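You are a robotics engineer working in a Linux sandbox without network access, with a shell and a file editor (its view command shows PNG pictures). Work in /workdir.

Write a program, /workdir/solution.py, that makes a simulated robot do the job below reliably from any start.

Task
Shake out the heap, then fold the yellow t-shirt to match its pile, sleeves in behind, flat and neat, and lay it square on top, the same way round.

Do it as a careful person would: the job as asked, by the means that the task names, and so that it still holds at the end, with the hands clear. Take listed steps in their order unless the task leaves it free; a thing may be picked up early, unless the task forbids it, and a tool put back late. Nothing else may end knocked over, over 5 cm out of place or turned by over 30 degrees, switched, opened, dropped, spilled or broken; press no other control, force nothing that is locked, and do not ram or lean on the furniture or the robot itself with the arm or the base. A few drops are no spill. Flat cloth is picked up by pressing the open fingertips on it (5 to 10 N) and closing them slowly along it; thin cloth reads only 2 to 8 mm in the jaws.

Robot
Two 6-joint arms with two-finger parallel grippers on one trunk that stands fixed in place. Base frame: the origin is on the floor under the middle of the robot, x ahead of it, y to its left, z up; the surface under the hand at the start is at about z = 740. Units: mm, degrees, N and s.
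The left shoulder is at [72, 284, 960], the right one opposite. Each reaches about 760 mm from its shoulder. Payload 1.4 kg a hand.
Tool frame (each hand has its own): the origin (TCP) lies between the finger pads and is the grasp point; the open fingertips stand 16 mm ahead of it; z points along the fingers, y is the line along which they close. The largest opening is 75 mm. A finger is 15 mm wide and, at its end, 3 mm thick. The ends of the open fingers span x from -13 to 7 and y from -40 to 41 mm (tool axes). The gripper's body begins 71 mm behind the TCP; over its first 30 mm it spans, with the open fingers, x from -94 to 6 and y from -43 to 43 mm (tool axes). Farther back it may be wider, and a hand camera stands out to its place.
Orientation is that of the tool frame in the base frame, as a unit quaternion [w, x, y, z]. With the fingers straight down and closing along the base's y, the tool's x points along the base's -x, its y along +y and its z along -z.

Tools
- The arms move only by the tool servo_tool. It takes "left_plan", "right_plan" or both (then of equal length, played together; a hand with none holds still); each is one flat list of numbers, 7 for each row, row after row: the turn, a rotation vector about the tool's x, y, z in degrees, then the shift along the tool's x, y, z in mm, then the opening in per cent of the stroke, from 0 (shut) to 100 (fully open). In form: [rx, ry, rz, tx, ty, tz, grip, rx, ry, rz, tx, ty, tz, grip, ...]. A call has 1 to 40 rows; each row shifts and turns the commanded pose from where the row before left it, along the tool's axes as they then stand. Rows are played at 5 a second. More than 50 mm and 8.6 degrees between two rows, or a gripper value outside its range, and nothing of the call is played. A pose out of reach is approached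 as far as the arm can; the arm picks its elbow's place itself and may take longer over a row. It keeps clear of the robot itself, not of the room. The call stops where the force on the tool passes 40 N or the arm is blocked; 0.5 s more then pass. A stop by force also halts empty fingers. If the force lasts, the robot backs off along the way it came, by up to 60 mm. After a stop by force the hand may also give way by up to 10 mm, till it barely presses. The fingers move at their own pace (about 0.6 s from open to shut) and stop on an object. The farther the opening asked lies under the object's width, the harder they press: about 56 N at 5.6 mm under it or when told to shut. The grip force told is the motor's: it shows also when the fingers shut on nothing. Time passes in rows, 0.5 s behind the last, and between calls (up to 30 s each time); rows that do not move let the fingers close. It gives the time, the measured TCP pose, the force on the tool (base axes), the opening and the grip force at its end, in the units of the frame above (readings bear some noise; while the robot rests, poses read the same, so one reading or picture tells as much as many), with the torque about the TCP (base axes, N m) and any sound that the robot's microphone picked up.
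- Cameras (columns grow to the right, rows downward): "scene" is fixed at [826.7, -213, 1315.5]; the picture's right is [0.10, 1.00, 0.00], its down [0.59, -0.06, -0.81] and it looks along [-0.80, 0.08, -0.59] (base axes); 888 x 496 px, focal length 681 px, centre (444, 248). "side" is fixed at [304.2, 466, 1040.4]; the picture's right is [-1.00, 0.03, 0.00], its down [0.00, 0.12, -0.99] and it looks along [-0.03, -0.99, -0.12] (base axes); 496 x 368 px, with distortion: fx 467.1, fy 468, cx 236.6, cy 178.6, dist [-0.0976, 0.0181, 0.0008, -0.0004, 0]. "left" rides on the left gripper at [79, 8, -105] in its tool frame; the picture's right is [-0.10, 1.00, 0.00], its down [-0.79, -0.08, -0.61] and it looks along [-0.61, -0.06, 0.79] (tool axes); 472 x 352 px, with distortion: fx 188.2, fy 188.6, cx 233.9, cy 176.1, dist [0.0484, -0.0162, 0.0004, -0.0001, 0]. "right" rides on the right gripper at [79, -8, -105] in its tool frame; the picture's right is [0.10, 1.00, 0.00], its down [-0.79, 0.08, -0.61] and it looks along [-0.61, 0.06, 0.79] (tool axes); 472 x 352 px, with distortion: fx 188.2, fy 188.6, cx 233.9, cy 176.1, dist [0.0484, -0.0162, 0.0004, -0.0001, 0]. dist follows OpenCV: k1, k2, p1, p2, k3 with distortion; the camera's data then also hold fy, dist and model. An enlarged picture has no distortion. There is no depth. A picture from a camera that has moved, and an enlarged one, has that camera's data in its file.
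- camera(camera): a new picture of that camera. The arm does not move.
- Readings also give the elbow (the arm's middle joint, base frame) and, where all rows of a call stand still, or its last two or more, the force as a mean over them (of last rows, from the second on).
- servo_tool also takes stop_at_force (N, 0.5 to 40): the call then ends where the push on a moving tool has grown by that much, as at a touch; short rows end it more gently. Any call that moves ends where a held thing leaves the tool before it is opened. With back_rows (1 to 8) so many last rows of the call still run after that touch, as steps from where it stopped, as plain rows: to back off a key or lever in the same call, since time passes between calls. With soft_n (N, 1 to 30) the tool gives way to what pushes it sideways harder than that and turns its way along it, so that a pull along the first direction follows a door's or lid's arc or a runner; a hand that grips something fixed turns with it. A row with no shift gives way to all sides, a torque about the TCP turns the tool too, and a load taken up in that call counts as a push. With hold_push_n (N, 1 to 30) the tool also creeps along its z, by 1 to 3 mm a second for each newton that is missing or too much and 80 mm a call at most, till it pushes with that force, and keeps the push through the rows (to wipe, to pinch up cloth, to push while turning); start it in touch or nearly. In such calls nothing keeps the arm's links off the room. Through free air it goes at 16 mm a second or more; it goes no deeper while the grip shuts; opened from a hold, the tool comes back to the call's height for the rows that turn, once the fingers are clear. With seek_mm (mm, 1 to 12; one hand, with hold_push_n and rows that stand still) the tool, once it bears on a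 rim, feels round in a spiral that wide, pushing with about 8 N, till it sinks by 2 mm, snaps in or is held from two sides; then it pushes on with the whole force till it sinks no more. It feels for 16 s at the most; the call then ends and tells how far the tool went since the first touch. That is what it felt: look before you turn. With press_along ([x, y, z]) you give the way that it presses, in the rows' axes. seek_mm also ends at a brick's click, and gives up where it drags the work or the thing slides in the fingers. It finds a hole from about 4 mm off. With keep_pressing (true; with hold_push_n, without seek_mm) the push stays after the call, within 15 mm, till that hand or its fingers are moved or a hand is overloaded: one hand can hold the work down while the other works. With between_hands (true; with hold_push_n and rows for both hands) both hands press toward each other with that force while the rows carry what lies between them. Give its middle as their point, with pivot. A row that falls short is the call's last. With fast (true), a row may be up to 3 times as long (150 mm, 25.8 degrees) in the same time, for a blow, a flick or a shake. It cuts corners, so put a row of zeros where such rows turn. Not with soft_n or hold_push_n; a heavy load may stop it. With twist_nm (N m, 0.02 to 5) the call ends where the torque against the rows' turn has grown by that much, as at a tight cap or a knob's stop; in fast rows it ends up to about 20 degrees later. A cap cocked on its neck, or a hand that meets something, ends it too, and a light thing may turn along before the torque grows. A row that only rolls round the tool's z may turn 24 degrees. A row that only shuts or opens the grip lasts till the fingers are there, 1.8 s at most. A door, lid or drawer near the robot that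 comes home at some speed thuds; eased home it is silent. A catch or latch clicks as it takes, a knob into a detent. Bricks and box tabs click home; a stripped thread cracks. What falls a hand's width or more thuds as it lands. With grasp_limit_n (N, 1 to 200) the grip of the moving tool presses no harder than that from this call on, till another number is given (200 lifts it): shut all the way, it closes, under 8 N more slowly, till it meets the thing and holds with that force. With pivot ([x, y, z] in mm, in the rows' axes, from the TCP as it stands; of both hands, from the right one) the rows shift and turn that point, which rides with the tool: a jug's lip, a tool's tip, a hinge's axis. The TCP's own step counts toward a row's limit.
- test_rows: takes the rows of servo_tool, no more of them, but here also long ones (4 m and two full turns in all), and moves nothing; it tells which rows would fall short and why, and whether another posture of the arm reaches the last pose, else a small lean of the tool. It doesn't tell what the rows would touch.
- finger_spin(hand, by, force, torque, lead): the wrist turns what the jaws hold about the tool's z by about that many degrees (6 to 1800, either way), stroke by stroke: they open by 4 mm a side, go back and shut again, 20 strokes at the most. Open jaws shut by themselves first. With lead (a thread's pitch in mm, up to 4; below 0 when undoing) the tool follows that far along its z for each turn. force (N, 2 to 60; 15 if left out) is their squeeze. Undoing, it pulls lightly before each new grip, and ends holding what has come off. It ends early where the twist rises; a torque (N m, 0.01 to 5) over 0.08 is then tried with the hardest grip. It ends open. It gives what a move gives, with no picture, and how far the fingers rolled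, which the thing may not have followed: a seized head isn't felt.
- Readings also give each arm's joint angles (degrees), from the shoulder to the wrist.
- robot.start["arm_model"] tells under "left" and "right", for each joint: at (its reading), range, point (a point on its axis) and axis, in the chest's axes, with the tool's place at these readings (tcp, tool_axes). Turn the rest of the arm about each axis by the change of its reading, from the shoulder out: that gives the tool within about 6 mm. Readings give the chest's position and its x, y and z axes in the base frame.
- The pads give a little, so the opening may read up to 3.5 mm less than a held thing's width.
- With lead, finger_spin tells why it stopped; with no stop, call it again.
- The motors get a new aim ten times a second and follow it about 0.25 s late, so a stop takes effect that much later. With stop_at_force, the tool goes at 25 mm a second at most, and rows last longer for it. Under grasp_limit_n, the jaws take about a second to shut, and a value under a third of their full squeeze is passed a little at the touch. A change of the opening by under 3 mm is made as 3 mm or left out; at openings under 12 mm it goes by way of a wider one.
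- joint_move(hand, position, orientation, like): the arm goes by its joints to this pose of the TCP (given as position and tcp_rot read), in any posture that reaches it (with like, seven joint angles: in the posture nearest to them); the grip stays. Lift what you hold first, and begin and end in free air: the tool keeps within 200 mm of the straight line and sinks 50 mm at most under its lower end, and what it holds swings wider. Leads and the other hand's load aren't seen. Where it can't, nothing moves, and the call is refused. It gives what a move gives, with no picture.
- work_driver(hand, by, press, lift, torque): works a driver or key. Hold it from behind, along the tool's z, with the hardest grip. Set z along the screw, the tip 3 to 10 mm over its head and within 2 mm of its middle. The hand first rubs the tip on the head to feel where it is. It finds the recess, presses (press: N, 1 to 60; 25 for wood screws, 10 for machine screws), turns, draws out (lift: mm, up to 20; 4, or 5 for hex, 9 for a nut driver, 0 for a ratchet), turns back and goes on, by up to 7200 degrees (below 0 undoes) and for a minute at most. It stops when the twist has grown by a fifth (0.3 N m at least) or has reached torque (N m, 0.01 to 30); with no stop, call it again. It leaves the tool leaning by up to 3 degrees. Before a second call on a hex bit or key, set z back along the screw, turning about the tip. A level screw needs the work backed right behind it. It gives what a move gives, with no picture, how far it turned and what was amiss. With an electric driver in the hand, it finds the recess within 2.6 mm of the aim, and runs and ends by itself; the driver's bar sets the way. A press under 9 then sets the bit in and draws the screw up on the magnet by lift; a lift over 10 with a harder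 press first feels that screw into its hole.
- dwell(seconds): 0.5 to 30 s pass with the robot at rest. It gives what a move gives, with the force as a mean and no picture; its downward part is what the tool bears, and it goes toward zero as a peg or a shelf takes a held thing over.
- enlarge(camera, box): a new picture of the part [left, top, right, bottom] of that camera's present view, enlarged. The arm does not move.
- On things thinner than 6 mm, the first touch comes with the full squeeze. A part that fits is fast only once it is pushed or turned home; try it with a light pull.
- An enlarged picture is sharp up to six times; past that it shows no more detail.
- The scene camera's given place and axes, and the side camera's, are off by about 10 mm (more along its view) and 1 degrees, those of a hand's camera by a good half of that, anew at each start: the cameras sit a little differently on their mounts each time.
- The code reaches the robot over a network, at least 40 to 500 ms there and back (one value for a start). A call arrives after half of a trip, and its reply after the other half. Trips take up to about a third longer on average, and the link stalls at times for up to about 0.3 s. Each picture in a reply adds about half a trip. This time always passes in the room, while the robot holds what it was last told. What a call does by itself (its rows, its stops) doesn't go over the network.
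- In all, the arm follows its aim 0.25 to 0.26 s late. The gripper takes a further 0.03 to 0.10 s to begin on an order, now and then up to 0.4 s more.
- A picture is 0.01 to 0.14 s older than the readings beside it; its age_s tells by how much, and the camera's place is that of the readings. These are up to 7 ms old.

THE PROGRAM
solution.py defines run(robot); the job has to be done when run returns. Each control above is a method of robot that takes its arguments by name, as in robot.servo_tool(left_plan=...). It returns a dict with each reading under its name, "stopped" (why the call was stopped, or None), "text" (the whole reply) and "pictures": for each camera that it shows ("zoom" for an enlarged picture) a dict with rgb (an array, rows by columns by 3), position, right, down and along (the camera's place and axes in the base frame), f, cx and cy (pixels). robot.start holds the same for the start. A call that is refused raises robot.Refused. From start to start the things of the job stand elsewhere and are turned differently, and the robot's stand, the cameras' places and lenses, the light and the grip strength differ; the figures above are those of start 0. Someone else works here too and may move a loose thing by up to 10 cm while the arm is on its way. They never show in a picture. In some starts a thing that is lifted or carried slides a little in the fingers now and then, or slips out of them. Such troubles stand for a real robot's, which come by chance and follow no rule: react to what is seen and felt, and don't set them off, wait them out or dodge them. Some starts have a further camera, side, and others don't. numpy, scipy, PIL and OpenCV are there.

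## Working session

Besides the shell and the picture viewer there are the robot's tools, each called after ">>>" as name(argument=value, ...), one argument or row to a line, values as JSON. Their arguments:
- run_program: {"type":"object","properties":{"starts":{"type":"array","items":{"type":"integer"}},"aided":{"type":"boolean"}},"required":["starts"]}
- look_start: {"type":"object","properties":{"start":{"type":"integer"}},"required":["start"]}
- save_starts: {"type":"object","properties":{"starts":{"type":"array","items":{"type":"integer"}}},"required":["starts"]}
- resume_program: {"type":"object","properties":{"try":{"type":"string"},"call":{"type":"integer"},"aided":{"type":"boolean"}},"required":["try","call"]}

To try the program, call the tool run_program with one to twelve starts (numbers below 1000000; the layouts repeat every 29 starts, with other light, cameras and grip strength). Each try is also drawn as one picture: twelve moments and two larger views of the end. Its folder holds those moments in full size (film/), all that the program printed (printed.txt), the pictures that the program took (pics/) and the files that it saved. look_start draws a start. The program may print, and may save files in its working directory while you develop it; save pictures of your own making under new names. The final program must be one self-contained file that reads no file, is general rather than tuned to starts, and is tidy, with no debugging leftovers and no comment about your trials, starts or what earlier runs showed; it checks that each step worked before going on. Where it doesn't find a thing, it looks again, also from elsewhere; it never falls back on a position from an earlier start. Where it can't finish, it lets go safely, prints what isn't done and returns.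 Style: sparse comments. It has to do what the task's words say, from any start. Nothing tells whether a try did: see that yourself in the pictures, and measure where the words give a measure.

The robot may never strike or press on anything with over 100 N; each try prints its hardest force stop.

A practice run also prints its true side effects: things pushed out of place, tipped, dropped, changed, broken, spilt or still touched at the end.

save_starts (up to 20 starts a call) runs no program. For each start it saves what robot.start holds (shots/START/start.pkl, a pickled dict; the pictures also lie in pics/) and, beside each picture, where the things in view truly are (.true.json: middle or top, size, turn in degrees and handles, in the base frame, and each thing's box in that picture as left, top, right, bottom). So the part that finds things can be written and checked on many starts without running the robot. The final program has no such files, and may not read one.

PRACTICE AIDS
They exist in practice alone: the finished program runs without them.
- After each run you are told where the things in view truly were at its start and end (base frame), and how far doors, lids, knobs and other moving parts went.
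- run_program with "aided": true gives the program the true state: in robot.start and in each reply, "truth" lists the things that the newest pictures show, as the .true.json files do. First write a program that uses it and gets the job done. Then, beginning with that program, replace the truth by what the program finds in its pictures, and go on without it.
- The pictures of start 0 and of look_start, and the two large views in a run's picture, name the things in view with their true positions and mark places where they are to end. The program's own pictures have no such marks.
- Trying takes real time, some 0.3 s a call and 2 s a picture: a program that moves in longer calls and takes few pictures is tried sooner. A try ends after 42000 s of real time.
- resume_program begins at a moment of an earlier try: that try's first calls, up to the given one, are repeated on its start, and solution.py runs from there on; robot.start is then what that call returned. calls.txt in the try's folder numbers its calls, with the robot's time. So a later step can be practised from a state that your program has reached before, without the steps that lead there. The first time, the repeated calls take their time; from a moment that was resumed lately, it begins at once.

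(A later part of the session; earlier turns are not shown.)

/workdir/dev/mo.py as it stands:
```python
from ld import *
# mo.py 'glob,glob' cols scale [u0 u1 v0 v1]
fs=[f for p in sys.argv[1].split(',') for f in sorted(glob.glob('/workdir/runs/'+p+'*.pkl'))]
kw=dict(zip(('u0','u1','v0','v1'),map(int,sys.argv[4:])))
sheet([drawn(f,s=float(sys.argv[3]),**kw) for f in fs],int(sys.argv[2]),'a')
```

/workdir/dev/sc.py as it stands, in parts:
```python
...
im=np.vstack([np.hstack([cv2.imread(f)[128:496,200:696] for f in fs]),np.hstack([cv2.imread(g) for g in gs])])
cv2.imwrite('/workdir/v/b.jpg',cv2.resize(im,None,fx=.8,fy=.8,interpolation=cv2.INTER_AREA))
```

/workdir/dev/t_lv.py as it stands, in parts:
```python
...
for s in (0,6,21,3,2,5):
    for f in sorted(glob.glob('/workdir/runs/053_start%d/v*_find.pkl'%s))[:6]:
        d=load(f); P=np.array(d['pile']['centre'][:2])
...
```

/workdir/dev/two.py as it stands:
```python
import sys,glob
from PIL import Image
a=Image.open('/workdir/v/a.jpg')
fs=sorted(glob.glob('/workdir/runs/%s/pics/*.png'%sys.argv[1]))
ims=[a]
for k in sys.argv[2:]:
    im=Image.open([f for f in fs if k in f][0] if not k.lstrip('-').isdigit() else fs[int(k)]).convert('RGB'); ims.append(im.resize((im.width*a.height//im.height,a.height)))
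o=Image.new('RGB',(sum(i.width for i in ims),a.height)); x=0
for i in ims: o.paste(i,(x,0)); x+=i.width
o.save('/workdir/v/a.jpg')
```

View /workdir/v/a.jpg

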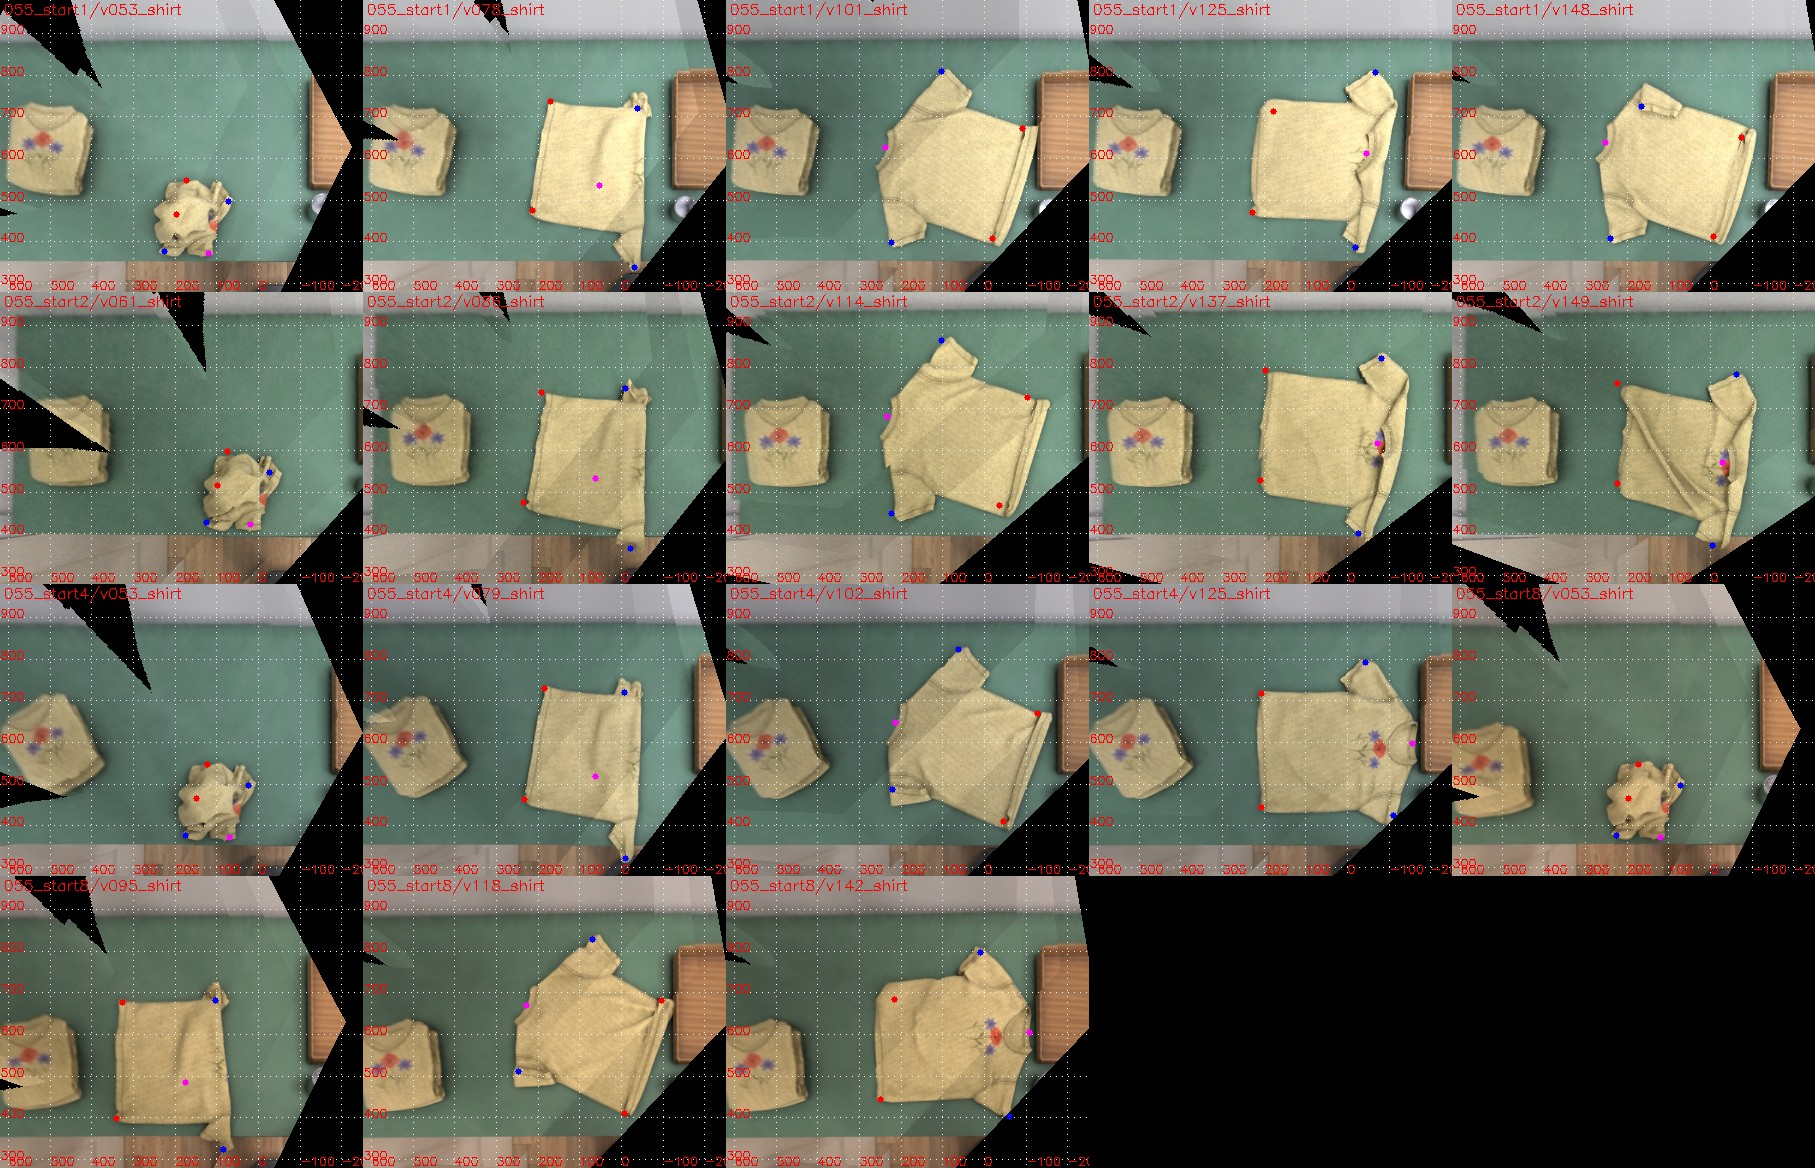

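```bash
cd /workdir/dev; python3 mo.py '055_start3/v*shirt,055_start5/v*shirt' 5 2.0 -160 560 300 920; cat ../runs/055_start3/log.txt | cut -c1-160 | sed -n 1,200p
```

```text
== cal #43 t=45 real 109 top 852.0 open 0.21
== find #47 t=64 real 138 top 852.0 open 0.21 (509, 546, 87) (513, 540, 89)
    box [510. 551.] theta 87 [161. 192.] fill 0.94
== shirt #53 t=70 real 144 top 852.0 open 0.21
    fit 16.65 57.43 20.0 0.22 True [188. 540.] [-94. -33.]
    heap 171 21.51
    aim left [ 2. -2.] 0.96 [ 1. -2. 16.]
    aim right [2. 2.] 0.95 [-2. -3.  4.]
pressed  #57 t=74.8 l uv [174. 401. 747.] err [-4. 18. 25.] F [0. 0. 8.] open 30.0 st [22.  0.  0.]
pressed  #57 t=74.8 r uv [ 45. 534. 743.] err [ 0.  4. 15.] F [-1.  0.  7.] open 30.3 st [ 0. -0. -8.]
closed   #58 t=76.4 l uv [167. 401. 747.] err [ 2. 21. 28.] F [ 1. -0.  7.] open 2.2 st [22.  0.  0.]
closed   #58 t=76.4 r uv [ 51. 529. 742.] err [-2.  8. 17.] F [-1.  0. 10.] open 3.0 st [ 0. -0. -8.]
pinched  #59 t=77.3 l uv [166. 392. 756.] err [ 3. -1.  1.] F [ 0. -3.  0.] open 2.2 st [22.  0.  0.]
pinched  #59 t=77.3 r uv [ 49. 522. 746.] err [-6. -0. -6.] F [ 0.  2. -1.] open 3.0 st [ 0. -0. -8.]
    stretch 225.29 215.91
    stretch 275.29 268.9
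    stretch 325.29 315.16
    stretch 375.29 363.63
    stretch 425.29 409.4
    stretch 475.29 432.85
hung     #66 t=85.2 l uv [ 242.  333. 1176.] err [ 1. 20.  5.] F [-0.  5.  0.] open 1.9 st [ 47.   0. -30.]
hung     #66 t=85.2 r uv [ 229.  765. 1164.] err [ 14. -23.  -6.] F [-1. -8. -2.] open 2.6 st [ 72.  -0. -51.]
    lane [372. 552.] [-12. 530.] 434.85
laid     #70 t=93.7 l uv [  7. 330. 755.] err [ 7. 17.  8.] F [-0.  1.  1.] open 1.9 st [ 30. -18. -30.]
laid     #70 t=93.7 r uv [-23. 740. 753.] err [ 1. -7.  7.] F [ 2. -1.  1.] open 2.6 st [  0.  -0. -70.]
== shirt #79 t=103 real 562 top 764.0 open 0.67
    fit 9.52 171.74 3.77 0.69 False [-157.  570.] [100.   9.]
    aim left [ 2. -2.] 0.97 [ 2.  3. 12.]
    aim right [-2. -0.] 0.95 [2. 7. 9.]
pressed  #83 t=108.7 l uv [213. 490. 748.] err [ 2. 22. 28.] F [-0. -0.  4.] open 30.0 st [40. -1.  1.]
pressed  #83 t=108.7 r uv [206. 740. 747.] err [ 9. 13. 22.] F [1. 0. 5.] open 32.9 st [ 33. -26.  27.]
closed   #84 t=110.1 l uv [205. 492. 749.] err [ 7. 26. 31.] F [0. 2. 4.] open 3.3 st [40. -1.  1.]
closed   #84 t=110.1 r uv [194. 743. 747.] err [14. 16. 25.] F [1. 0. 5.] open 2.6 st [ 33. -26.  27.]
pinched  #85 t=111.0 l uv [201. 485. 759.] err [4. 2. 2.] F [-0. -3.  0.] open 3.3 st [40. -1.  1.]
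pinched  #85 t=111.0 r uv [190. 737. 763.] err [-1. -1.  3.] F [ 1. -0.  1.] open 2.6 st [ 33. -26.  27.]
    stretch 272.37 267.24
    stretch 292.37 277.69
    stretch 312.37 285.88
hung     #89 t=116.1 l uv [ 259.  434. 1170.] err [-7.  8. -0.] F [-0.  1. -2.] open 3.3 st [65.  0. 20.]
hung     #89 t=116.1 r uv [ 200.  713. 1159.] err [ 11. -16. -10.] F [ 1. -3.  2.] open 2.6 st [62. -0. 48.]
    lane [344. 668.] [-97. 556.] 287.88
laid     #93 t=124.5 l uv [-59. 433. 764.] err [ 3. 17. 17.] F [0. 1. 0.] open 3.3 st [ 47. -25. -10.]
laid     #93 t=124.5 r uv [-124.  692.  749.] err [ 8. -4.  3.] F [1. 1. 3.] open 2.6 st [ 0. -0. 15.]
== shirt #102 t=134 real 944 top 777.0 open 0.93
    fit 5.09 173.39 4.91 0.98 False [254. 620.] [-98. -22.]
    side -1.0 1059 571 -14.52 [174. 152. 153. 155.] [254. 620.] [-98. -22.]
    edge [-64. 414.] [-132.  355.] 84
    aim right [2. 2.] 0.97 [-1.  1.  1.]
pressed  #107 t=140.9 r uv [-64. 407. 744.] err [-1.  0. 13.] F [ 4. -2. 13.] open 38.9 st [ -4. -25. -62.]
closed   #108 t=142.3 r uv [-73. 423. 743.] err [-12.  -0.  15.] F [ 1. -2. 10.] open 3.0 st [ -4. -25. -62.]
pinched  #109 t=143.2 r uv [-64. 423. 756.] err [-4. -1. -2.] F [-0. -1. -1.] open 3.0 st [ -4. -25. -62.]
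    held at 122.68 355.92
folded   #110 t=145.2 r uv [-61. 504. 756.] err [2. 1. 3.] F [-0. -1.  1.] open 3.0 st [-34.  22. -43.]
== shirt #118 t=153 real 1114 top 776.0 open 0.86
    side -1.0 989 0 -44.6 [176. 151. 120.  88.] [247. 614.] [-98. -21.]
    edge [201. 439.] [-162.   82.] 96.0
    aim right [ 2. -2.] 0.96 [1. 6. 5.]
pressed  #121 t=157.2 r uv [204. 439. 742.] err [ 7. -0. 14.] F [ 1. -0.  4.] open 32.6 st [ 1. -8. -4.]
closed   #122 t=158.6 r uv [196. 455. 744.] err [ 6.  1. 18.] F [ 0. -2.  7.] open 4.1 st [ 1. -8. -4.]
pinched  #123 t=159.5 r uv [190. 451. 749.] err [-3. -2. -6.] F [ 0.  0. -1.] open 3.7 st [ 1. -8. -4.]
    held at 150.28 90.71
folded   #124 t=161.6 r uv [177. 561. 762.] err [1. 1. 9.] F [-1. -2.  1.] open 3.7 st [ -7.  34. -49.]
== shirt #132 t=170 real 1281 top 770.0 open 0.77
    side -1.0 0 0 -9619.77 [100. 103.  99.  88.] [247. 619.] [-98. -22.]
    drag [ 46. -94.] 12.54
pressed  #134 t=173.8 r uv [124. 564. 744.] err [ 4.  4. 15.] F [-0.  0.  5.] open 74.7 st [ 0. -0. 53.]
slid     #136 t=176.5 r uv [164. 456. 743.] err [13. 16. 12.] F [1. 3. 5.] open 75.1 st [ 0. -0. 56.]
== shirt #144 t=184 real 1385 top 770.0 open 0.76
    side 1.0 1817 442 -226.57 [203. 192. 141. 141.] [294. 486.] [-100.    3.]
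    edge [-69. 623.] [127. 367.] 84
    aim right [-2. -0.] 0.97 [ 1. -2.  4.]
pressed  #147 t=188.2 r uv [-72. 631. 744.] err [-1.  6. 14.] F [1. 1. 6.] open 36.6 st [ -7.   4. -63.]
closed   #148 t=189.6 r uv [-71. 625. 743.] err [-2. 16. 16.] F [-0.  2. 10.] open 2.2 st [ -7.   4. -63.]
pinched  #149 t=190.5 r uv [-73. 609. 749.] err [-5. -2. -6.] F [-0. -0. -0.] open 2.2 st [ -7.   4. -63.]
    held at 114.83 369.06
folded   #150 t=192.6 r uv [-58. 549. 754.] err [-1.  2.  1.] F [ 1. -0. -0.] open 2.2 st [ 32. -12. -88.]
== shirt #158 t=201 real 1506 top 770.0 open 0.72
    side 1.0 1775 4 -226.57 [203. 189. 139. 111.] [294. 486.] [-100.    3.]
    edge [195. 687.] [198. 105.] 87.0
    aim right [ 2. -2.] 0.98 [ 0.  0. 12.]
pressed  #161 t=204.9 r uv [196. 696. 746.] err [ 9.  7. 22.] F [1. 0. 6.] open 39.6 st [ 21.  23. -43.]
closed   #162 t=206.5 r uv [201. 682. 746.] err [14. 12. 24.] F [0. 1. 7.] open 1.9 st [ 21.  22. -43.]
pinched  #163 t=207.5 r uv [197. 684. 763.] err [1. 3. 5.] F [ 1.  2. -0.] open 1.9 st [ 21.  22. -43.]
    held at 193.14 103.1
folded   #164 t=210.4 r uv [202. 472. 757.] err [ 4. -0.  4.] F [ 1. -0. -1.] open 1.9 st [ 24. -33. -44.]
== shirt #172 t=218 real 1648 top 784.0 open 0.55
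    side 1.0 0 0 -9619.77 [85. 79. 84. 91.] [294. 486.] [-100.    3.]
    box [ 94. 480.] theta 357 [197. 373.] fill 0.92
    aim left [-0. -0.] 0.95 [5. 2. 6.]
    aim right [-2.  4.] 0.95 [ 3. -0.  3.]
pressed  #176 t=223.1 l uv [259. 391. 746.] err [ 5.  9. 21.] F [-0. -1.  8.] open 38.5 st [ 22.  -1. -20.]
pressed  #176 t=223.1 r uv [261. 546. 745.] err [ 5.  7. 19.] F [0. 1. 8.] open 35.9 st [  3.  20. -88.]
closed   #177 t=224.7 l uv [239. 406. 747.] err [ 3. 19. 25.] F [1. 1. 6.] open 2.6 st [ 22.  -1. -20.]
closed   #177 t=224.7 r uv [257. 541. 744.] err [13. 11. 20.] F [-1.  1.  8.] open 2.6 st [  3.  20. -88.]
pinched  #178 t=225.5 l uv [239. 398. 758.] err [-0.  0.  0.] F [-0. -2.  0.] open 2.6 st [ 22.  -1. -20.]
pinched  #178 t=225.5 r uv [247. 534. 756.] err [-3. -1. -1.] F [-2. -1.  0.] open 2.6 st [  3.  20. -88.]
halved   #179 t=229.1 l uv [-62. 442. 774.] err [ 1.  7. 15.] F [ 0. -4.  2.] open 2.2 st [ 54. -25. -30.]
halved   #179 t=229.1 r uv [-61. 573. 765.] err [5. 2. 7.] F [-0.  0.  1.] open 2.6 st [  -4.    1. -108.]
== shirt #190 t=240 real 1866 top 803.0 open 0.27
== find #194 t=244 real 1870 top 803.0 open 0.27 (509, 546, 87) (513, 540, 89)
    box [-27. 517.] theta 184 [190. 182.] fill 0.93
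== find #198 t=248 real 1873 top 803.0 open 0.27 (509, 546, 87) (513, 540, 89)
    box [511. 551.] theta 87 [162. 194.] fill 0.94
on pile  #200 t=252.4 r uv [481. 535. 774.] err [22.  7. 51.] F [-1.  0.  4.] open 0.0 st [58. -0. 90.]
drawn    #202 t=257.3 r uv [226. 460. 768.] err [26. 18. 45.] F [2. 1. 5.] open 0.0 st [58. -0. 90.]
== find #207 t=263 real 1894 top 803.0 open 0.27 (260, 478, 90) (264, 472, 92)
    box [263. 484.] theta 90 [163. 188.] fill 0.95
    push [ 0 54 45] [248. 526.] 113.48
behind   #209 t=267.6 r uv [315. 342. 756.] err [-2. -1.  3.] F [-1. -0.  1.] open 0.0 st [ 37. -25. -90.]
pushed   #210 t=270.2 r uv [340. 451. 747.] err [-1. -2.  5.] F [-2. -0.  2.] open 0.0 st [ 42. -22. -90.]
== find #215 t=276 real 1906 top 803.0 open 0.27 (238, 519, 109) (244, 511, 112)
    box [242. 527.] theta 109 [163. 186.] fill 0.96
    push [  1  54 150] [297. 654.] 187.33
behind   #217 t=280.5 r uv [144. 437. 759.] err [4. 3. 6.] F [0. 1. 0.] open 0.0 st [ 32.   5. -90.]
pushed   #218 t=286.0 r uv [356. 569. 742.] err [-2. -2.  3.] F [-1. -1.  1.] open 0.0 st [ 49. -11. -90.]
== find #223 t=292 real 1924 top 803.0 open 0.27 (310, 646, 174) (317, 652, 177)
    box [316. 660.] theta 176 [165. 182.] fill 0.95
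    push [ 2 54 15] [331. 662.] 184.01
behind   #225 t=296.0 r uv [169. 618. 757.] err [-2.  3.  4.] F [ 0. -2.  0.] open 0.0 st [39. 19. 90.]
pushed   #226 t=298.7 r uv [232. 601. 742.] err [-1.  3.  2.] F [-1.  0.  0.] open 0.0 st [40. 15. 90.]
== find #231 t=304 real 1935 top 803.0 open 0.27 (313, 647, 175) (320, 653, 177)
    box [321. 661.] theta 177 [166. 184.] fill 0.95
    push [ 2 45 15] [336. 663.] 183.71
behind   #233 t=309.0 r uv [174. 625. 756.] err [-3.  2.  3.] F [-0. -1. -0.] open 0.0 st [40. 18. 90.]
pushed   #234 t=311.6 r uv [235. 610. 743.] err [-3.  0.  1.] F [-0. -1.  1.] open 0.0 st [41. 14. 90.]
== find #239 t=317 real 1947 top 803.0 open 0.27 (320, 651, 175) (326, 655, 177)
    box [327. 664.] theta 177 [165. 183.] fill 0.96
    push [ 2 45 15] [342. 666.] 183.71
behind   #241 t=321.8 r uv [181. 626. 756.] err [-2.  0.  3.] F [-1. -0.  1.] open 0.0 st [41. 17. 90.]
pushed   #242 t=324.4 r uv [240. 615. 745.] err [-3.  1.  3.] F [-1.  0.  0.] open 0.0 st [42. 13. 90.]
== find #247 t=330 real 1959 top 803.0 open 0.27 (327, 654, 176) (333, 658, 178)
    box [333. 666.] theta 178 [164. 180.] fill 0.96
on pile  #249 t=334.8 r uv [333. 666. 773.] err [18. 16. 48.] F [-1. -1.  7.] open 0.0 st [58. -0. 90.]
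drawn    #251 t=338.9 r uv [210. 536. 775.] err [22. 27. 50.] F [2. 2. 6.] open 0.0 st [58. -0. 90.]
== find #256 t=344 real 1976 top 803.0 open 0.27 (206, 528, 174) (212, 535, 176)
    box [211. 538.] theta 173 [165. 181.] fill 0.96
== find #260 t=349 real 1980 top 803.0 open 0.27 (206, 528, 174) (212, 535, 176)
    box [-27. 516.] theta 184 [190. 181.] fill 0.93
    aim left [4. 2.] 0.98 [-1. -3.  8.]
    aim right [ 2. -4.] 0.96 [ 3. -2.  6.]
pressed  #264 t=354.1 l uv [ 60. 453. 753.] err [-11.  19.  29.] F [-1. -1.  5.] open 38.1 st [ 40.   8. -22.]
pressed  #264 t=354.1 r uv [ 36. 599. 747.] err [ 1.  5. 16.] F [-0.  0.  4.] open 38.1 st [-14.   3.  45.]
closed   #265 t=355.5 l uv [ 43. 459. 756.] err [-7. 26. 35.] F [-0.  1.  5.] open 6.3 st [ 40.   8. -22.]
closed   #265 t=355.5 r uv [ 25. 593. 748.] err [ 8.  3. 20.] F [1. 2. 7.] open 7.4 st [-14.   3.  45.]
pinched  #266 t=356.4 l uv [ 51. 448. 761.] err [ 1. -1.  1.] F [ 1. -3.  0.] open 6.3 st [ 40.   8. -22.]
pinched  #266 t=356.4 r uv [ 21. 587. 754.] err [ 2. -4. -2.] F [-0. -0.  0.] open 7.0 st [-14.   3.  45.]
    held at [-80. -68.] [ 67. -54.]
laid     #267 t=360.6 l uv [271. 459. 797.] err [-7.  7.  3.] F [-0.  2.  1.] open 6.3 st [ 46.   0. -15.]
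laid     #267 t=360.6 r uv [272. 606. 800.] err [-3.  3.  7.] F [1. 1. 2.] open 4.4 st [17. 13. 56.]
== find #274 t=368 real 2171 top 810.0 open 0.27 (286, 526, 172) (272, 534, 173)
    box [245. 543.] theta 174 [197. 250.] fill 0.90
    push [  2 -18 135] [371. 496.] 150.72
behind   #276 t=372.2 r uv [102. 577. 757.] err [-3.  2.  4.] F [-0.  0.  1.] open 0.0 st [32. 20. 90.]
pushed   #277 t=376.5 r uv [287. 561. 745.] err [-5. -0.  4.] F [-1.  1. -0.] open 0.0 st [43. 19. 90.]
== find #282 t=382 real 2247 top 809.0 open 0.27 (385, 477, 151) (375, 485, 153)
    box [354. 512.] theta 153 [190. 251.] fill 0.79
    push [ 2  9 45] [395. 495.] 157.35
behind   #284 t=386.4 r uv [219. 573. 758.] err [-3.  5.  5.] F [ 1. -0.  0.] open 0.0 st [39. 23. 90.]
pushed   #285 t=389.3 r uv [295. 526. 744.] err [-4.  3.  4.] F [-1. -0.  1.] open 0.0 st [41. 18. 90.]
== find #290 t=395 real 2306 top 809.0 open 0.27 (405, 467, 152) (395, 477, 154)
    box [376. 502.] theta 153 [195. 252.] fill 0.83
    push [  1 -45 150] [506. 560.] 88.21
behind   #292 t=399.3 r uv [279. 407. 756.] err [-1. -2.  3.] F [-1. -0.  1.] open 0.0 st [ 37. -17. -90.]
pushed   #293 t=404.8 r uv [420. 613. 752.] err [ 1.  3. 10.] F [-2. -1.  0.] open 0.0 st [ 57.   2. -90.]
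== find #298 t=410 real 2412 top 814.0 open 0.27 (504, 500, 94) (494, 511, 100)
    box [514. 544.] theta 100 [213. 246.] fill 0.79
END 410.2 home [510. 551.] pile [514. 544.] -13.647411346435575
```

View /workdir/v/a.jpg

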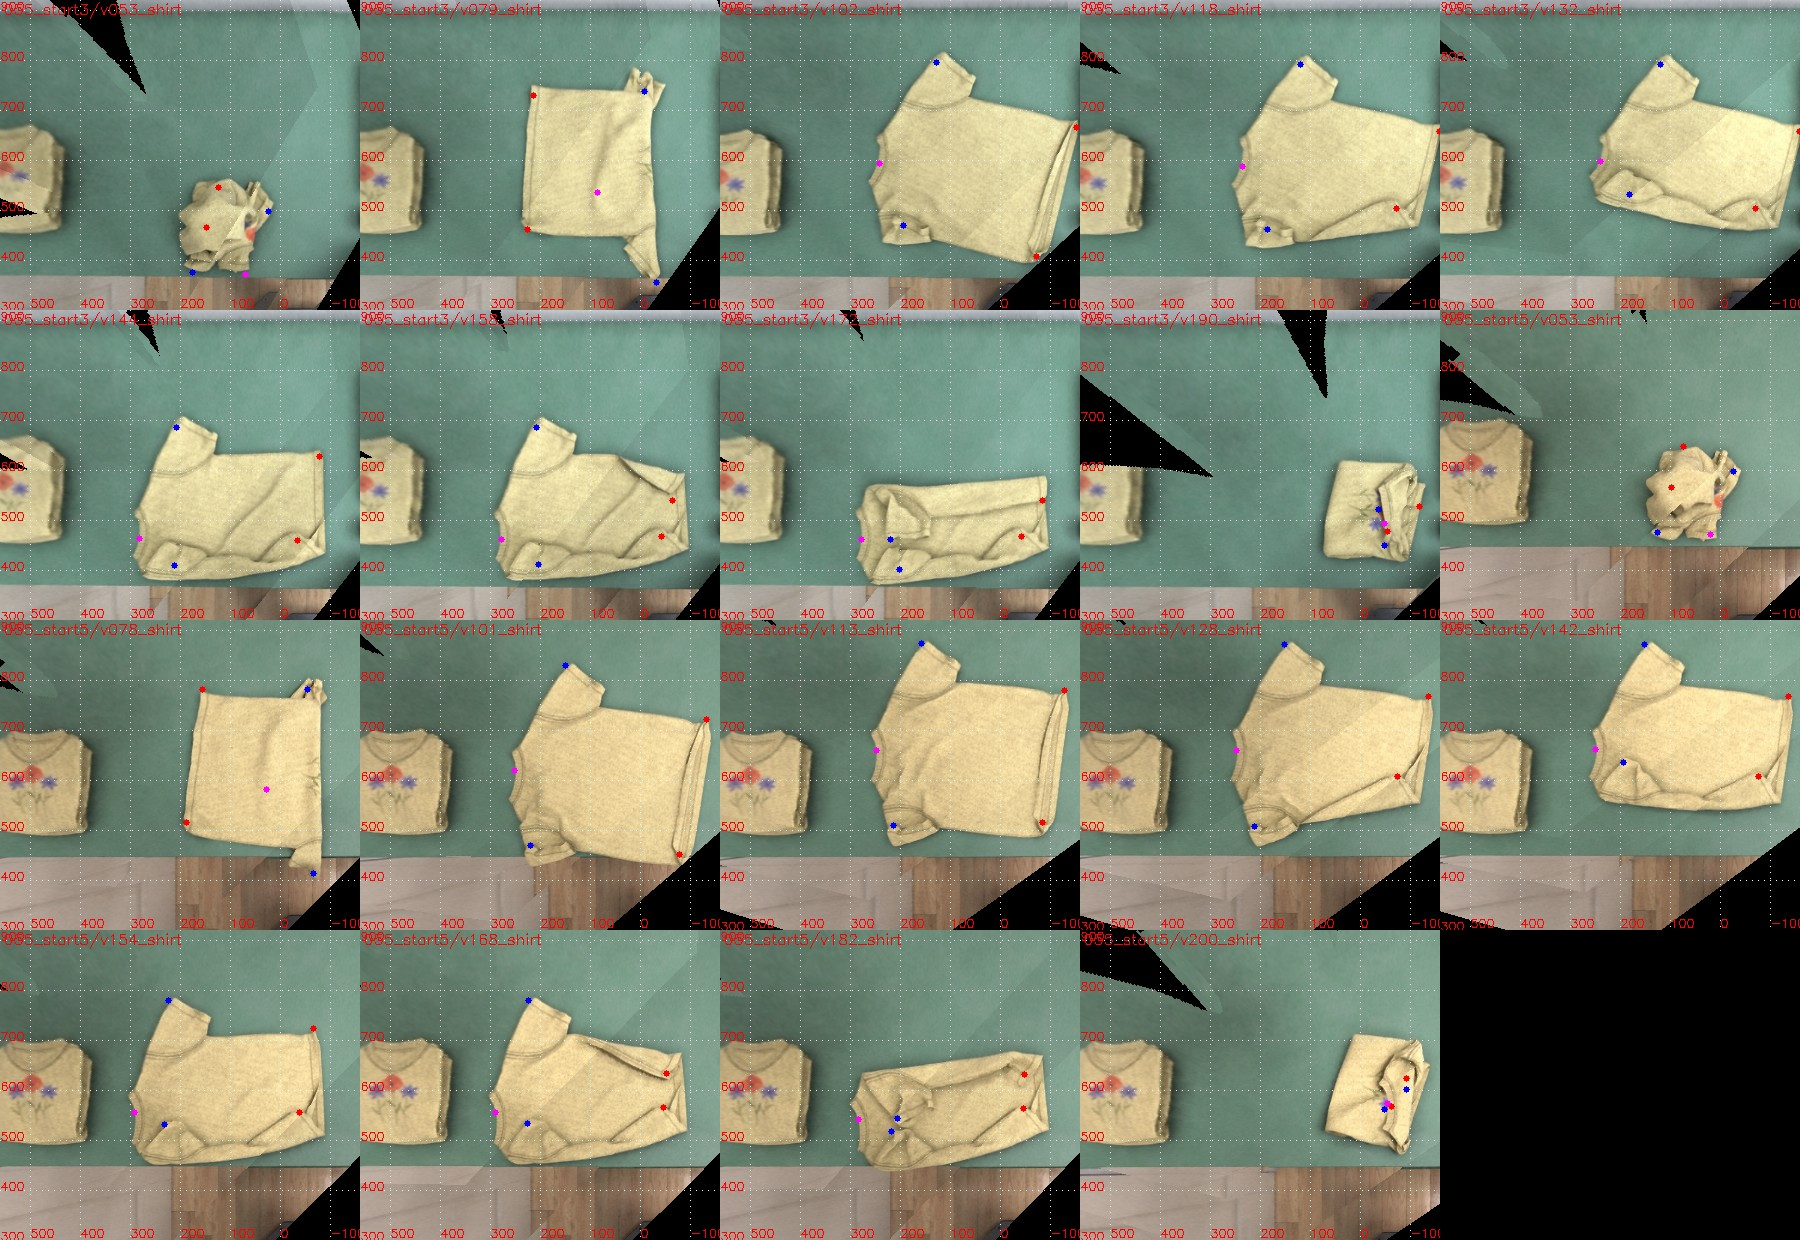

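```bash
cd /workdir/runs; ls 055_start3/pics | grep scene | tr '\n' ' '; ls 055_start5/pics | grep scene.png | tr '\n' ' '; ls 055_start3/film; cat > /workdir/dev/sn.py <<'E'
import sys,glob,cv2,numpy as np
# sn.py 'glob,glob' cols x0 y0 x1 y1 scale
fs=[f for p in sys.argv[1].split(',') for f in sorted(glob.glob('/workdir/runs/'+p)) if '000_' not in f]
x0,y0,x1,y1=map(int,sys.argv[3:7]); s=float(sys.argv[7]); c=int(sys.argv[2])
ims=[]
for f in fs:
    im=cv2.resize(cv2.imread(f)[y0:y1,x0:x1],None,fx=s,fy=s,interpolation=cv2.INTER_CUBIC)
    cv2.putText(im,f.split('runs/')[1].replace('/pics','').replace('.png',''),(2,14),0,.5,(0,0,255),1); ims.append(im)
while len(ims)%c: ims.append(ims[0]*0)
cv2.imwrite('/workdir/v/b.jpg',np.vstack([np.hstack(ims[i:i+c]) for i in range(0,len(ims),c)]),[1,88])
print(len(fs))
E
cd ../dev; python3 sn.py '055_start3/pics/*scene.png,055_start5/pics/*scene.png' 3 200 100 700 496 1.25
```

```text
000_scene.json 000_scene.png 208_scene.json 208_scene.png 210_scene.json 210_scene.png 304_scene.json 304_scene.png 000_scene.png 219_scene.png 221_scene.png 305_scene.png 00_0s.png
01_25s.png
02_63s.png
03_80s.png
04_106s.png
05_137s.png
06_172s.png
07_215s.png
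08_244s.png
09_286s.png
10_356s.png
11_410s.png
6
```

View /workdir/v/b.jpg

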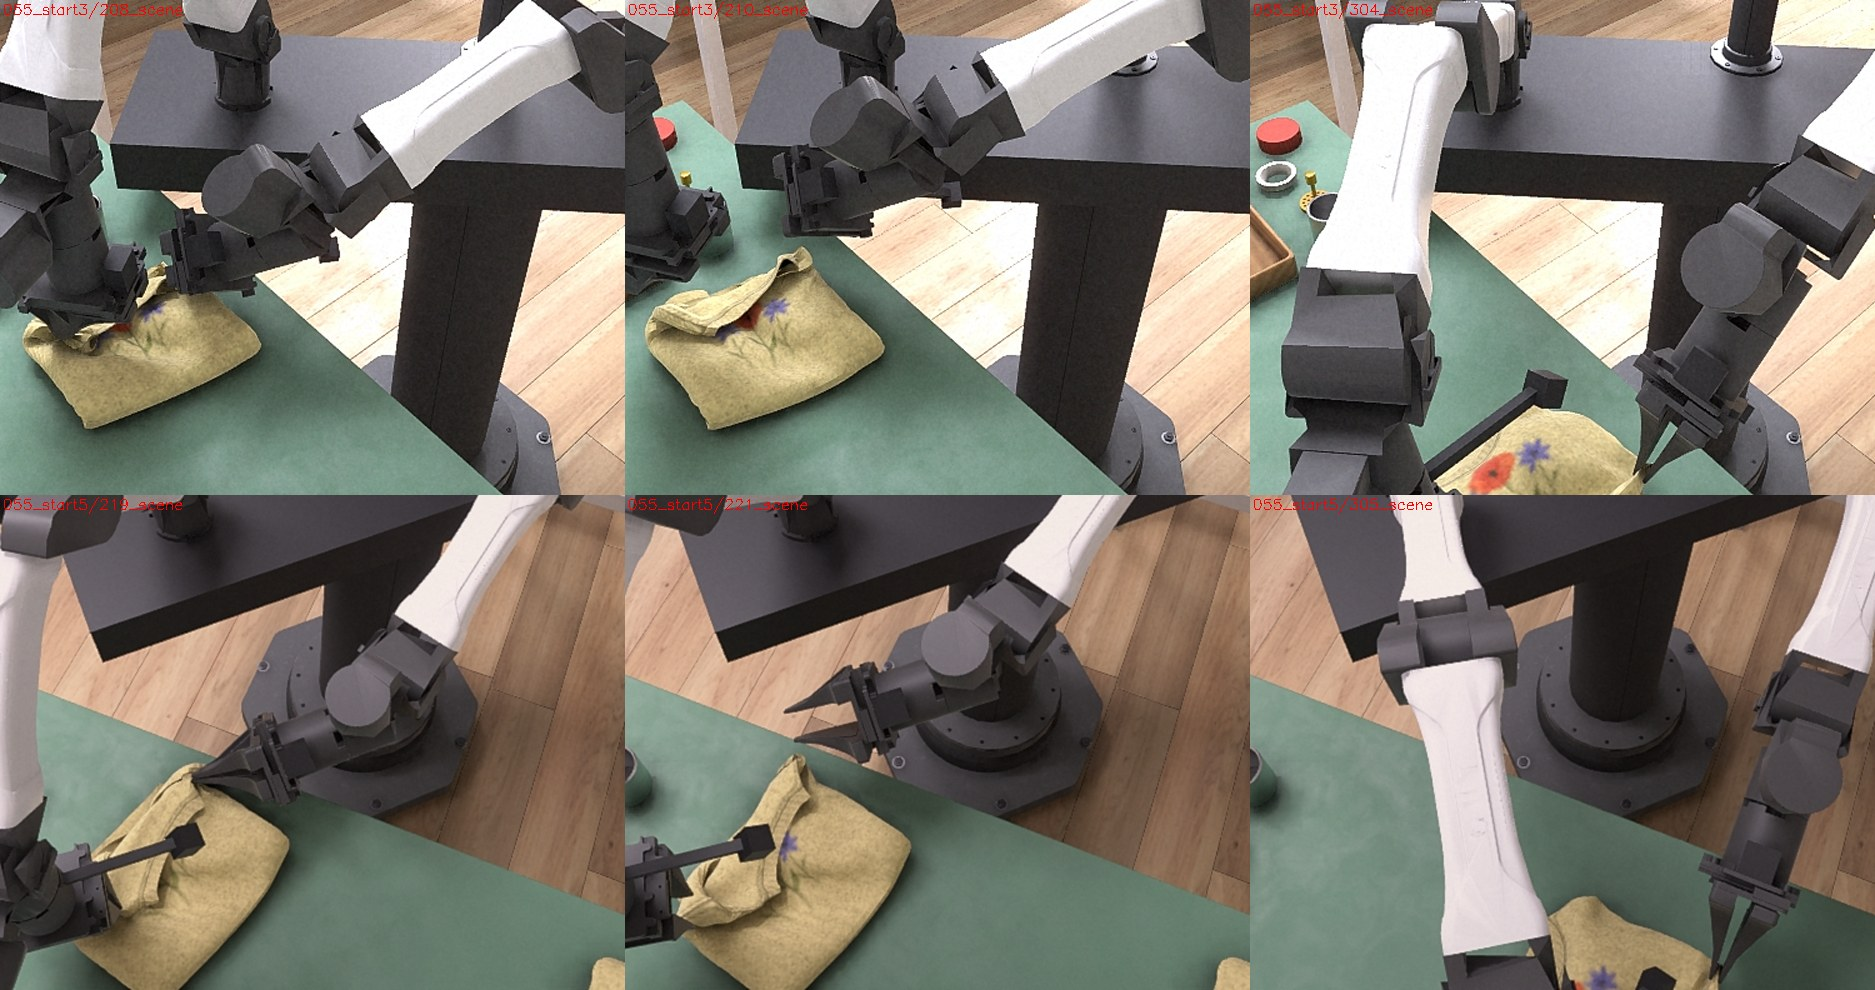

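```bash
cd /workdir/runs; ls | tr '\n' ' '; cd ../dev; grep -n -i "half" e*.py lib0.py two.py | cut -c1-160 | head -40
```

```text
004_start0 005_start0 006_start0 007_start0 007_start1 007_start2 007_start3 007_start4 007_start5 007_start6 007_start7 007_start8 007_start9 008_start10 008_start13 008_start19 008_start21 008_start27 008_start28 009_start0 009_start12 009_start3 009_start4 009_start7 009_start9 010_start0 010_start1 010_start19 010_start3 010_start4 010_start5 011_start0 012_start0 012_start3 013_start0 014_start0 015_start0 016_start0 017_start0 018_start0 019_start0 020_start0 021_start0 022_start0 023_start0 024_start3 025_start3 026_start3 027_start3 028_start3 029_start3 030_start3 031_start0 031_start12 031_start19 031_start4 031_start5 031_start7 032_start0 033_start3 034_start3 035_start3 036_start3 037_start3 038_start3 039_start3 040_start3 041_start3 042_start3 043_start3 044_start3 045_start3 046_start3 047_start3 048_start3 049_start3 050_start3 051_start3 052_start3 053_start0 053_start2 053_start21 053_start3 053_start5 053_start6 054_start0 054_start1 054_start10 054_start2 054_start21 054_start3 054_start4 054_start5 054_start6 054_start7 054_start8 054_start9 055_start0 055_start1 055_start10 055_start2 055_start21 055_start3 055_start4 055_start5 055_start6 055_start7 055_start8 055_start9 e16.py:26:    c, d, w, l = box_of(peek(g, "half", T(-20, 570)), T(-20, 570), T(-1, 0))
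e26.py:8:    g.fold_in_half(strip)
e26.py:9:    peek(g, "half", strip.middle + 100 * strip.collar, -100, 100)
e28.py:13:    views = peek(g, "half", g.middle, -120, 100)
e28.py:15:        views = FAKE_VIEWS("half")
e29.py:13:    views = peek(g, "half", g.middle, -120, 100)
e29.py:15:        views = FAKE_VIEWS("half")
e33.py:13:    g.fold_in_half(strip)
e33.py:14:    peek(g, "half", strip.middle - 100 * strip.collar, -100, 100)
e37.py:11:    g.fold_in_half(strip)
e37.py:12:    views = peek(g, "half", strip.middle - 100 * strip.collar, -100, 100)
e38.py:6:    g.fold_in_half(strip)
e38.py:7:    views = peek(g, "half", strip.middle - 100 * strip.collar, -100, 100)
e42.py:14:    g.fold_in_half(strip)
e42.py:15:    pack = boxed(g, "half", strip.middle - 110 * strip.collar, 22, -strip.collar)
e45.py:14:    g.fold_in_half(strip)
e45.py:16:    g.look_at_shirt("half")
e46.py:6:    pack = boxed(g, "half", T(-25, 480), 22, -g.along)
```

```bash
cd /workdir/runs; ls */*half* | tr '\n' ' '; ls 045_start3 042_start3 038_start3| tr '\n' ' '; cd ../dev; ls old old/c9; for r in 038 042 045; do echo $r; grep -E "pinched|halved|pressed" ../runs/${r}_start3/log.txt | tail -8 | cut -c1-140; done; grep -n "def fold_in_half" -A32 ../runs/045_start3/solution.py | cut -c1-200
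```

```text
016_start0/v173_half.pkl 027_start3/v155_half.pkl 028_start3/v163_half.pkl 029_start3/v159_half.pkl 030_start3/v172_half.pkl 037_start3/v185_half.pkl 038_start3/v189_half.pkl 042_start3/v197_half.pkl 045_start3/v200_half.pkl 046_start3/v204_half.pkl 038_start3: c189.pkl c200.pkl calls.txt film.png log.txt printed.txt solution.py v189_half.pkl v200_turned.pkl  042_start3: c101.pkl c115.pkl c129.pkl c141.pkl c157.pkl c171.pkl c183.pkl c239.pkl calls.txt film.png log.txt printed.txt solution.py v101_flat.pkl v115_corner.pkl v129_side.pkl v141_slid.pkl v157_corner.pkl v171_side.pkl v183_strip2.pkl v197_half.pkl v210_pile.pkl v218_pile.pkl v226_pile.pkl v235_pile.pkl v239_pack.pkl  045_start3: c101.pkl c115.pkl c129.pkl c141.pkl c158.pkl c172.pkl c184.pkl c200.pkl calls.txt film.png log.txt printed.txt solution.py v101_flat.pkl v115_corner.pkl v129_side.pkl v141_slid.pkl v158_corner.pkl v172_side.pkl v184_strip2.pkl v200_half.pkl old:
c9
dv.py
dv_7.py
p_geo.py
p_job.py
p_job_030.py
p_job_1.py
p_rig.py
p_rig_3.py
p_see.py

old/c9:
p_geo.py
p_hands.py
p_job.py
p_rig.py
p_see.py
038
pressed  #179 t=214.1 l uv [272. 394. 745.] err [ 4.  6. 20.] F [ 1. -0.  9.] open 34.0 st [ 22.  -4. -15.]
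pressed  #179 t=214.1 r uv [263. 555. 745.] err [ 6. -1. 20.] F [-1. -2.  6.] open 32.6 st [  1.  11. -98.]
pinched  #181 t=216.8 l uv [253. 396. 753.] err [-1.  1. -5.] F [-0. -2.  0.] open 2.2 st [ 22.  -4. -15.]
pinched  #181 t=216.8 r uv [245. 547. 749.] err [-3. -4. -7.] F [ 2.  1. -1.] open 1.9 st [  1.  11. -98.]
halved   #182 t=220.3 l uv [-52. 419. 771.] err [ 4.  7. 13.] F [ 1. -1.  2.] open 2.2 st [ 47. -25. -30.]
halved   #182 t=220.3 r uv [-53. 571. 763.] err [4. 2. 5.] F [0. 1. 1.] open 1.9 st [   0.   -0. -108.]
pressed  #193 t=235.0 r uv [-24. 514. 747.] err [ 4.  2. 11.] F [ 0. -1.  7.] open 75.1 st [ 0. -0. 48.]
042
pressed  #173 t=204.6 r uv [ 96. 604. 744.] err [ 6.  3. 14.] F [ 1. -0.  4.] open 75.1 st [ 0. -0. -1.]
pressed  #187 t=219.2 l uv [282. 388. 745.] err [ 3.  9. 20.] F [ 1. -1.  9.] open 36.3 st [ 22.  -4. -16.]
pressed  #187 t=219.2 r uv [265. 547. 747.] err [ 9.  5. 20.] F [-0.  1.  7.] open 38.5 st [  4.  24. -91.]
pinched  #189 t=221.5 l uv [266. 395. 757.] err [ 1.  1. -0.] F [ 0. -3.  0.] open 1.9 st [ 22.  -4. -16.]
pinched  #189 t=221.5 r uv [247. 532. 752.] err [-1. -6. -5.] F [-1. -1. -1.] open 1.9 st [  4.  24. -91.]
halved   #190 t=225.1 l uv [-45. 389. 766.] err [5. 3. 7.] F [-0. -1.  0.] open 1.9 st [ 46. -25. -30.]
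halved   #190 t=225.1 r uv [-54. 525. 761.] err [2. 2. 3.] F [ 1. -0.  0.] open 1.9 st [ -14.    7. -108.]
pressed  #202 t=241.2 r uv [-14. 465. 749.] err [ 3.  4. 16.] F [-1.  2. 16.] open 74.7 st [ 0. -0. 58.]
045
pinched  #163 t=191.1 r uv [246. 433. 750.] err [-2. -3. -5.] F [-1. -0. -0.] open 2.2 st [-2. -9. 11.]
pressed  #174 t=205.0 r uv [ 87. 576. 743.] err [ 4.  3. 11.] F [ 0. -1.  5.] open 75.1 st [ 0. -0.  5.]
pressed  #188 t=219.5 l uv [278. 414. 746.] err [ 3. 10. 22.] F [ 1. -2.  9.] open 38.1 st [ 27.  -5. -10.]
pressed  #188 t=219.5 r uv [266. 554. 749.] err [10.  3. 22.] F [-0.  1.  8.] open 40.0 st [  6.  33. -84.]
pinched  #190 t=221.8 l uv [258. 420. 758.] err [-1.  2. -0.] F [ 0. -3.  0.] open 3.0 st [ 27.  -5. -10.]
pinched  #190 t=221.8 r uv [250. 537. 755.] err [-0. -6. -4.] F [-1. -1. -0.] open 2.2 st [  6.  33. -84.]
halved   #191 t=225.6 l uv [-59. 431. 775.] err [ 1.  8. 17.] F [-0.  1.  1.] open 3.0 st [ 49. -25. -30.]
halved   #191 t=225.6 r uv [-65. 542. 763.] err [3. 2. 5.] F [ 1. -0.  1.] open 2.2 st [ -15.    6. -108.]
962:    def fold_in_half(self, strip):
963-        """Turns the collar end of the strip over onto its hem end."""
964-        down, far = -strip.collar, strip.across * np.sign(strip.across @ self.into)
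965-        out = {"left": -far, "right": far}
966-        self.pinch(14, **{h: Grip(extreme(self.cloth, out[h] - down, 26), 0.3 * out[h] - down) for h in BASE})
967-        first = {h: self.position(h)[:2] for h in BASE}
968-        tips = {h: [extreme(self.cloth, out[h] + side * down, 26) + self.shift[h] for side in (-1, 1)] for h in BASE}
969-        aside = np.mean([(hem - shoulder) @ far for shoulder, hem in tips.values()])
970-        way = {h: down * ((shoulder + hem - 2 * first[h]) @ down + 4) + far * aside for h, (shoulder, hem) in tips.items()}
971-        rows = []
972-        for a in np.radians([35, 65, 95, 125, 150, 168, 180]):
973-            points = {h: at(first[h] + way[h] * (1 - np.cos(a)) / 2, 18 + (0.37 * way[h] @ down - 18) * np.sin(a)) for h in BASE}
974-            rows.append(self.pair(points))
975-        self.go(speed=36, **self.both(rows))
976-        self.note("halved", *BASE)
977-        held = self.holding(*BASE)
978-        self.let_go(**{h: unit(down + 0.6 * out[h]) for h in BASE})
979-        self.clear_left()
980-        return held
981-
982-    def lay_onto(self, pack, pile):
983-        """Lifts the folded shirt by the ends of its fold until it hangs, and lays it on the pile from the far edge to the near one."""
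984-        out = {"left": pack.across, "right": -pack.across}
985-        self.pinch(12, **{h: Grip(extreme(self.cloth, out[h] - pack.collar, 26), out[h], 20) for h in BASE})
986-        local = {h: np.array([pack.across, pack.collar]) @ (self.position(h)[:2] - self.shift[h] + 12 * out[h] - pack.middle) for h in BASE}
987-        length = pack.size[1] / 2 - np.mean([local[h][1] for h in BASE])
988-        self.note("held at", local["left"], local["right"])
989-        arc = [(length * (1 - (1 - k ** 1.6) ** (1 / 1.6)), length * k) for k in (0.3, 0.6, 0.85, 1)]
990-
991-        def row(box, ahead, height):
992-            return self.pair({h: at(box.place(*local[h] + [0, ahead]) + self.shift[h], height) for h in BASE}, pack.turn_to(box))
993-
994-        top = length + self.level + 45
```

```bash
cd /workdir/dev; cat st.py; python3 st.py 22 '016_start0/v173' '027_start3/v155' '028_start3/v163' '029_start3/v159' '030_start3/v172' '037_start3/v185' '038_start3/v189' '042_start3/v197' '045_start3/v200' '055_start3/v194' '055_start5/v204' 2>&1 | tail
```

```text
from ld import *
# st.py TRY/vNNN height : raw views and a top view at that height with the true pile
ims=[]
for f in sys.argv[2:]:
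    d=load(glob.glob('/workdir/runs/'+f+'*.pkl')[0]); V=d['views']
    c=uv(d['pile']['centre']).round()
    row=[cv2.resize(v.rgb[20:260,76:396],(533,400),interpolation=cv2.INTER_CUBIC) for v in (V[0],V[-1])]
    im,pt=tmosaic(V,int(c[0]-170),int(c[0]+170),int(c[1]-150),int(c[1]+150),.75,740+float(sys.argv[1]))
    k=toward(d['pile']['yaw']+90); P=np.array(d['pile']['centre'][:2])
    cv2.polylines(im,[np.array([pt(P+k*a*99.5+left_of(k)*b*90) for a,b in((1,1),(1,-1),(-1,-1),(-1,1))])],True,(0,0,255))
    t=d['truth'].get('yellow t-shirt')
    if t:
        cv2.polylines(im,[np.array([pt(p) for p in t['corners']])],True,(255,0,0))
        for p in t['own_corners'][:2]: cv2.circle(im,pt(p),3,(255,0,0),-1)
    ims.append(np.hstack(row+[im[:400]]))
cv2.imwrite('/workdir/v/a.jpg',np.vstack(ims)[...,::-1])
```

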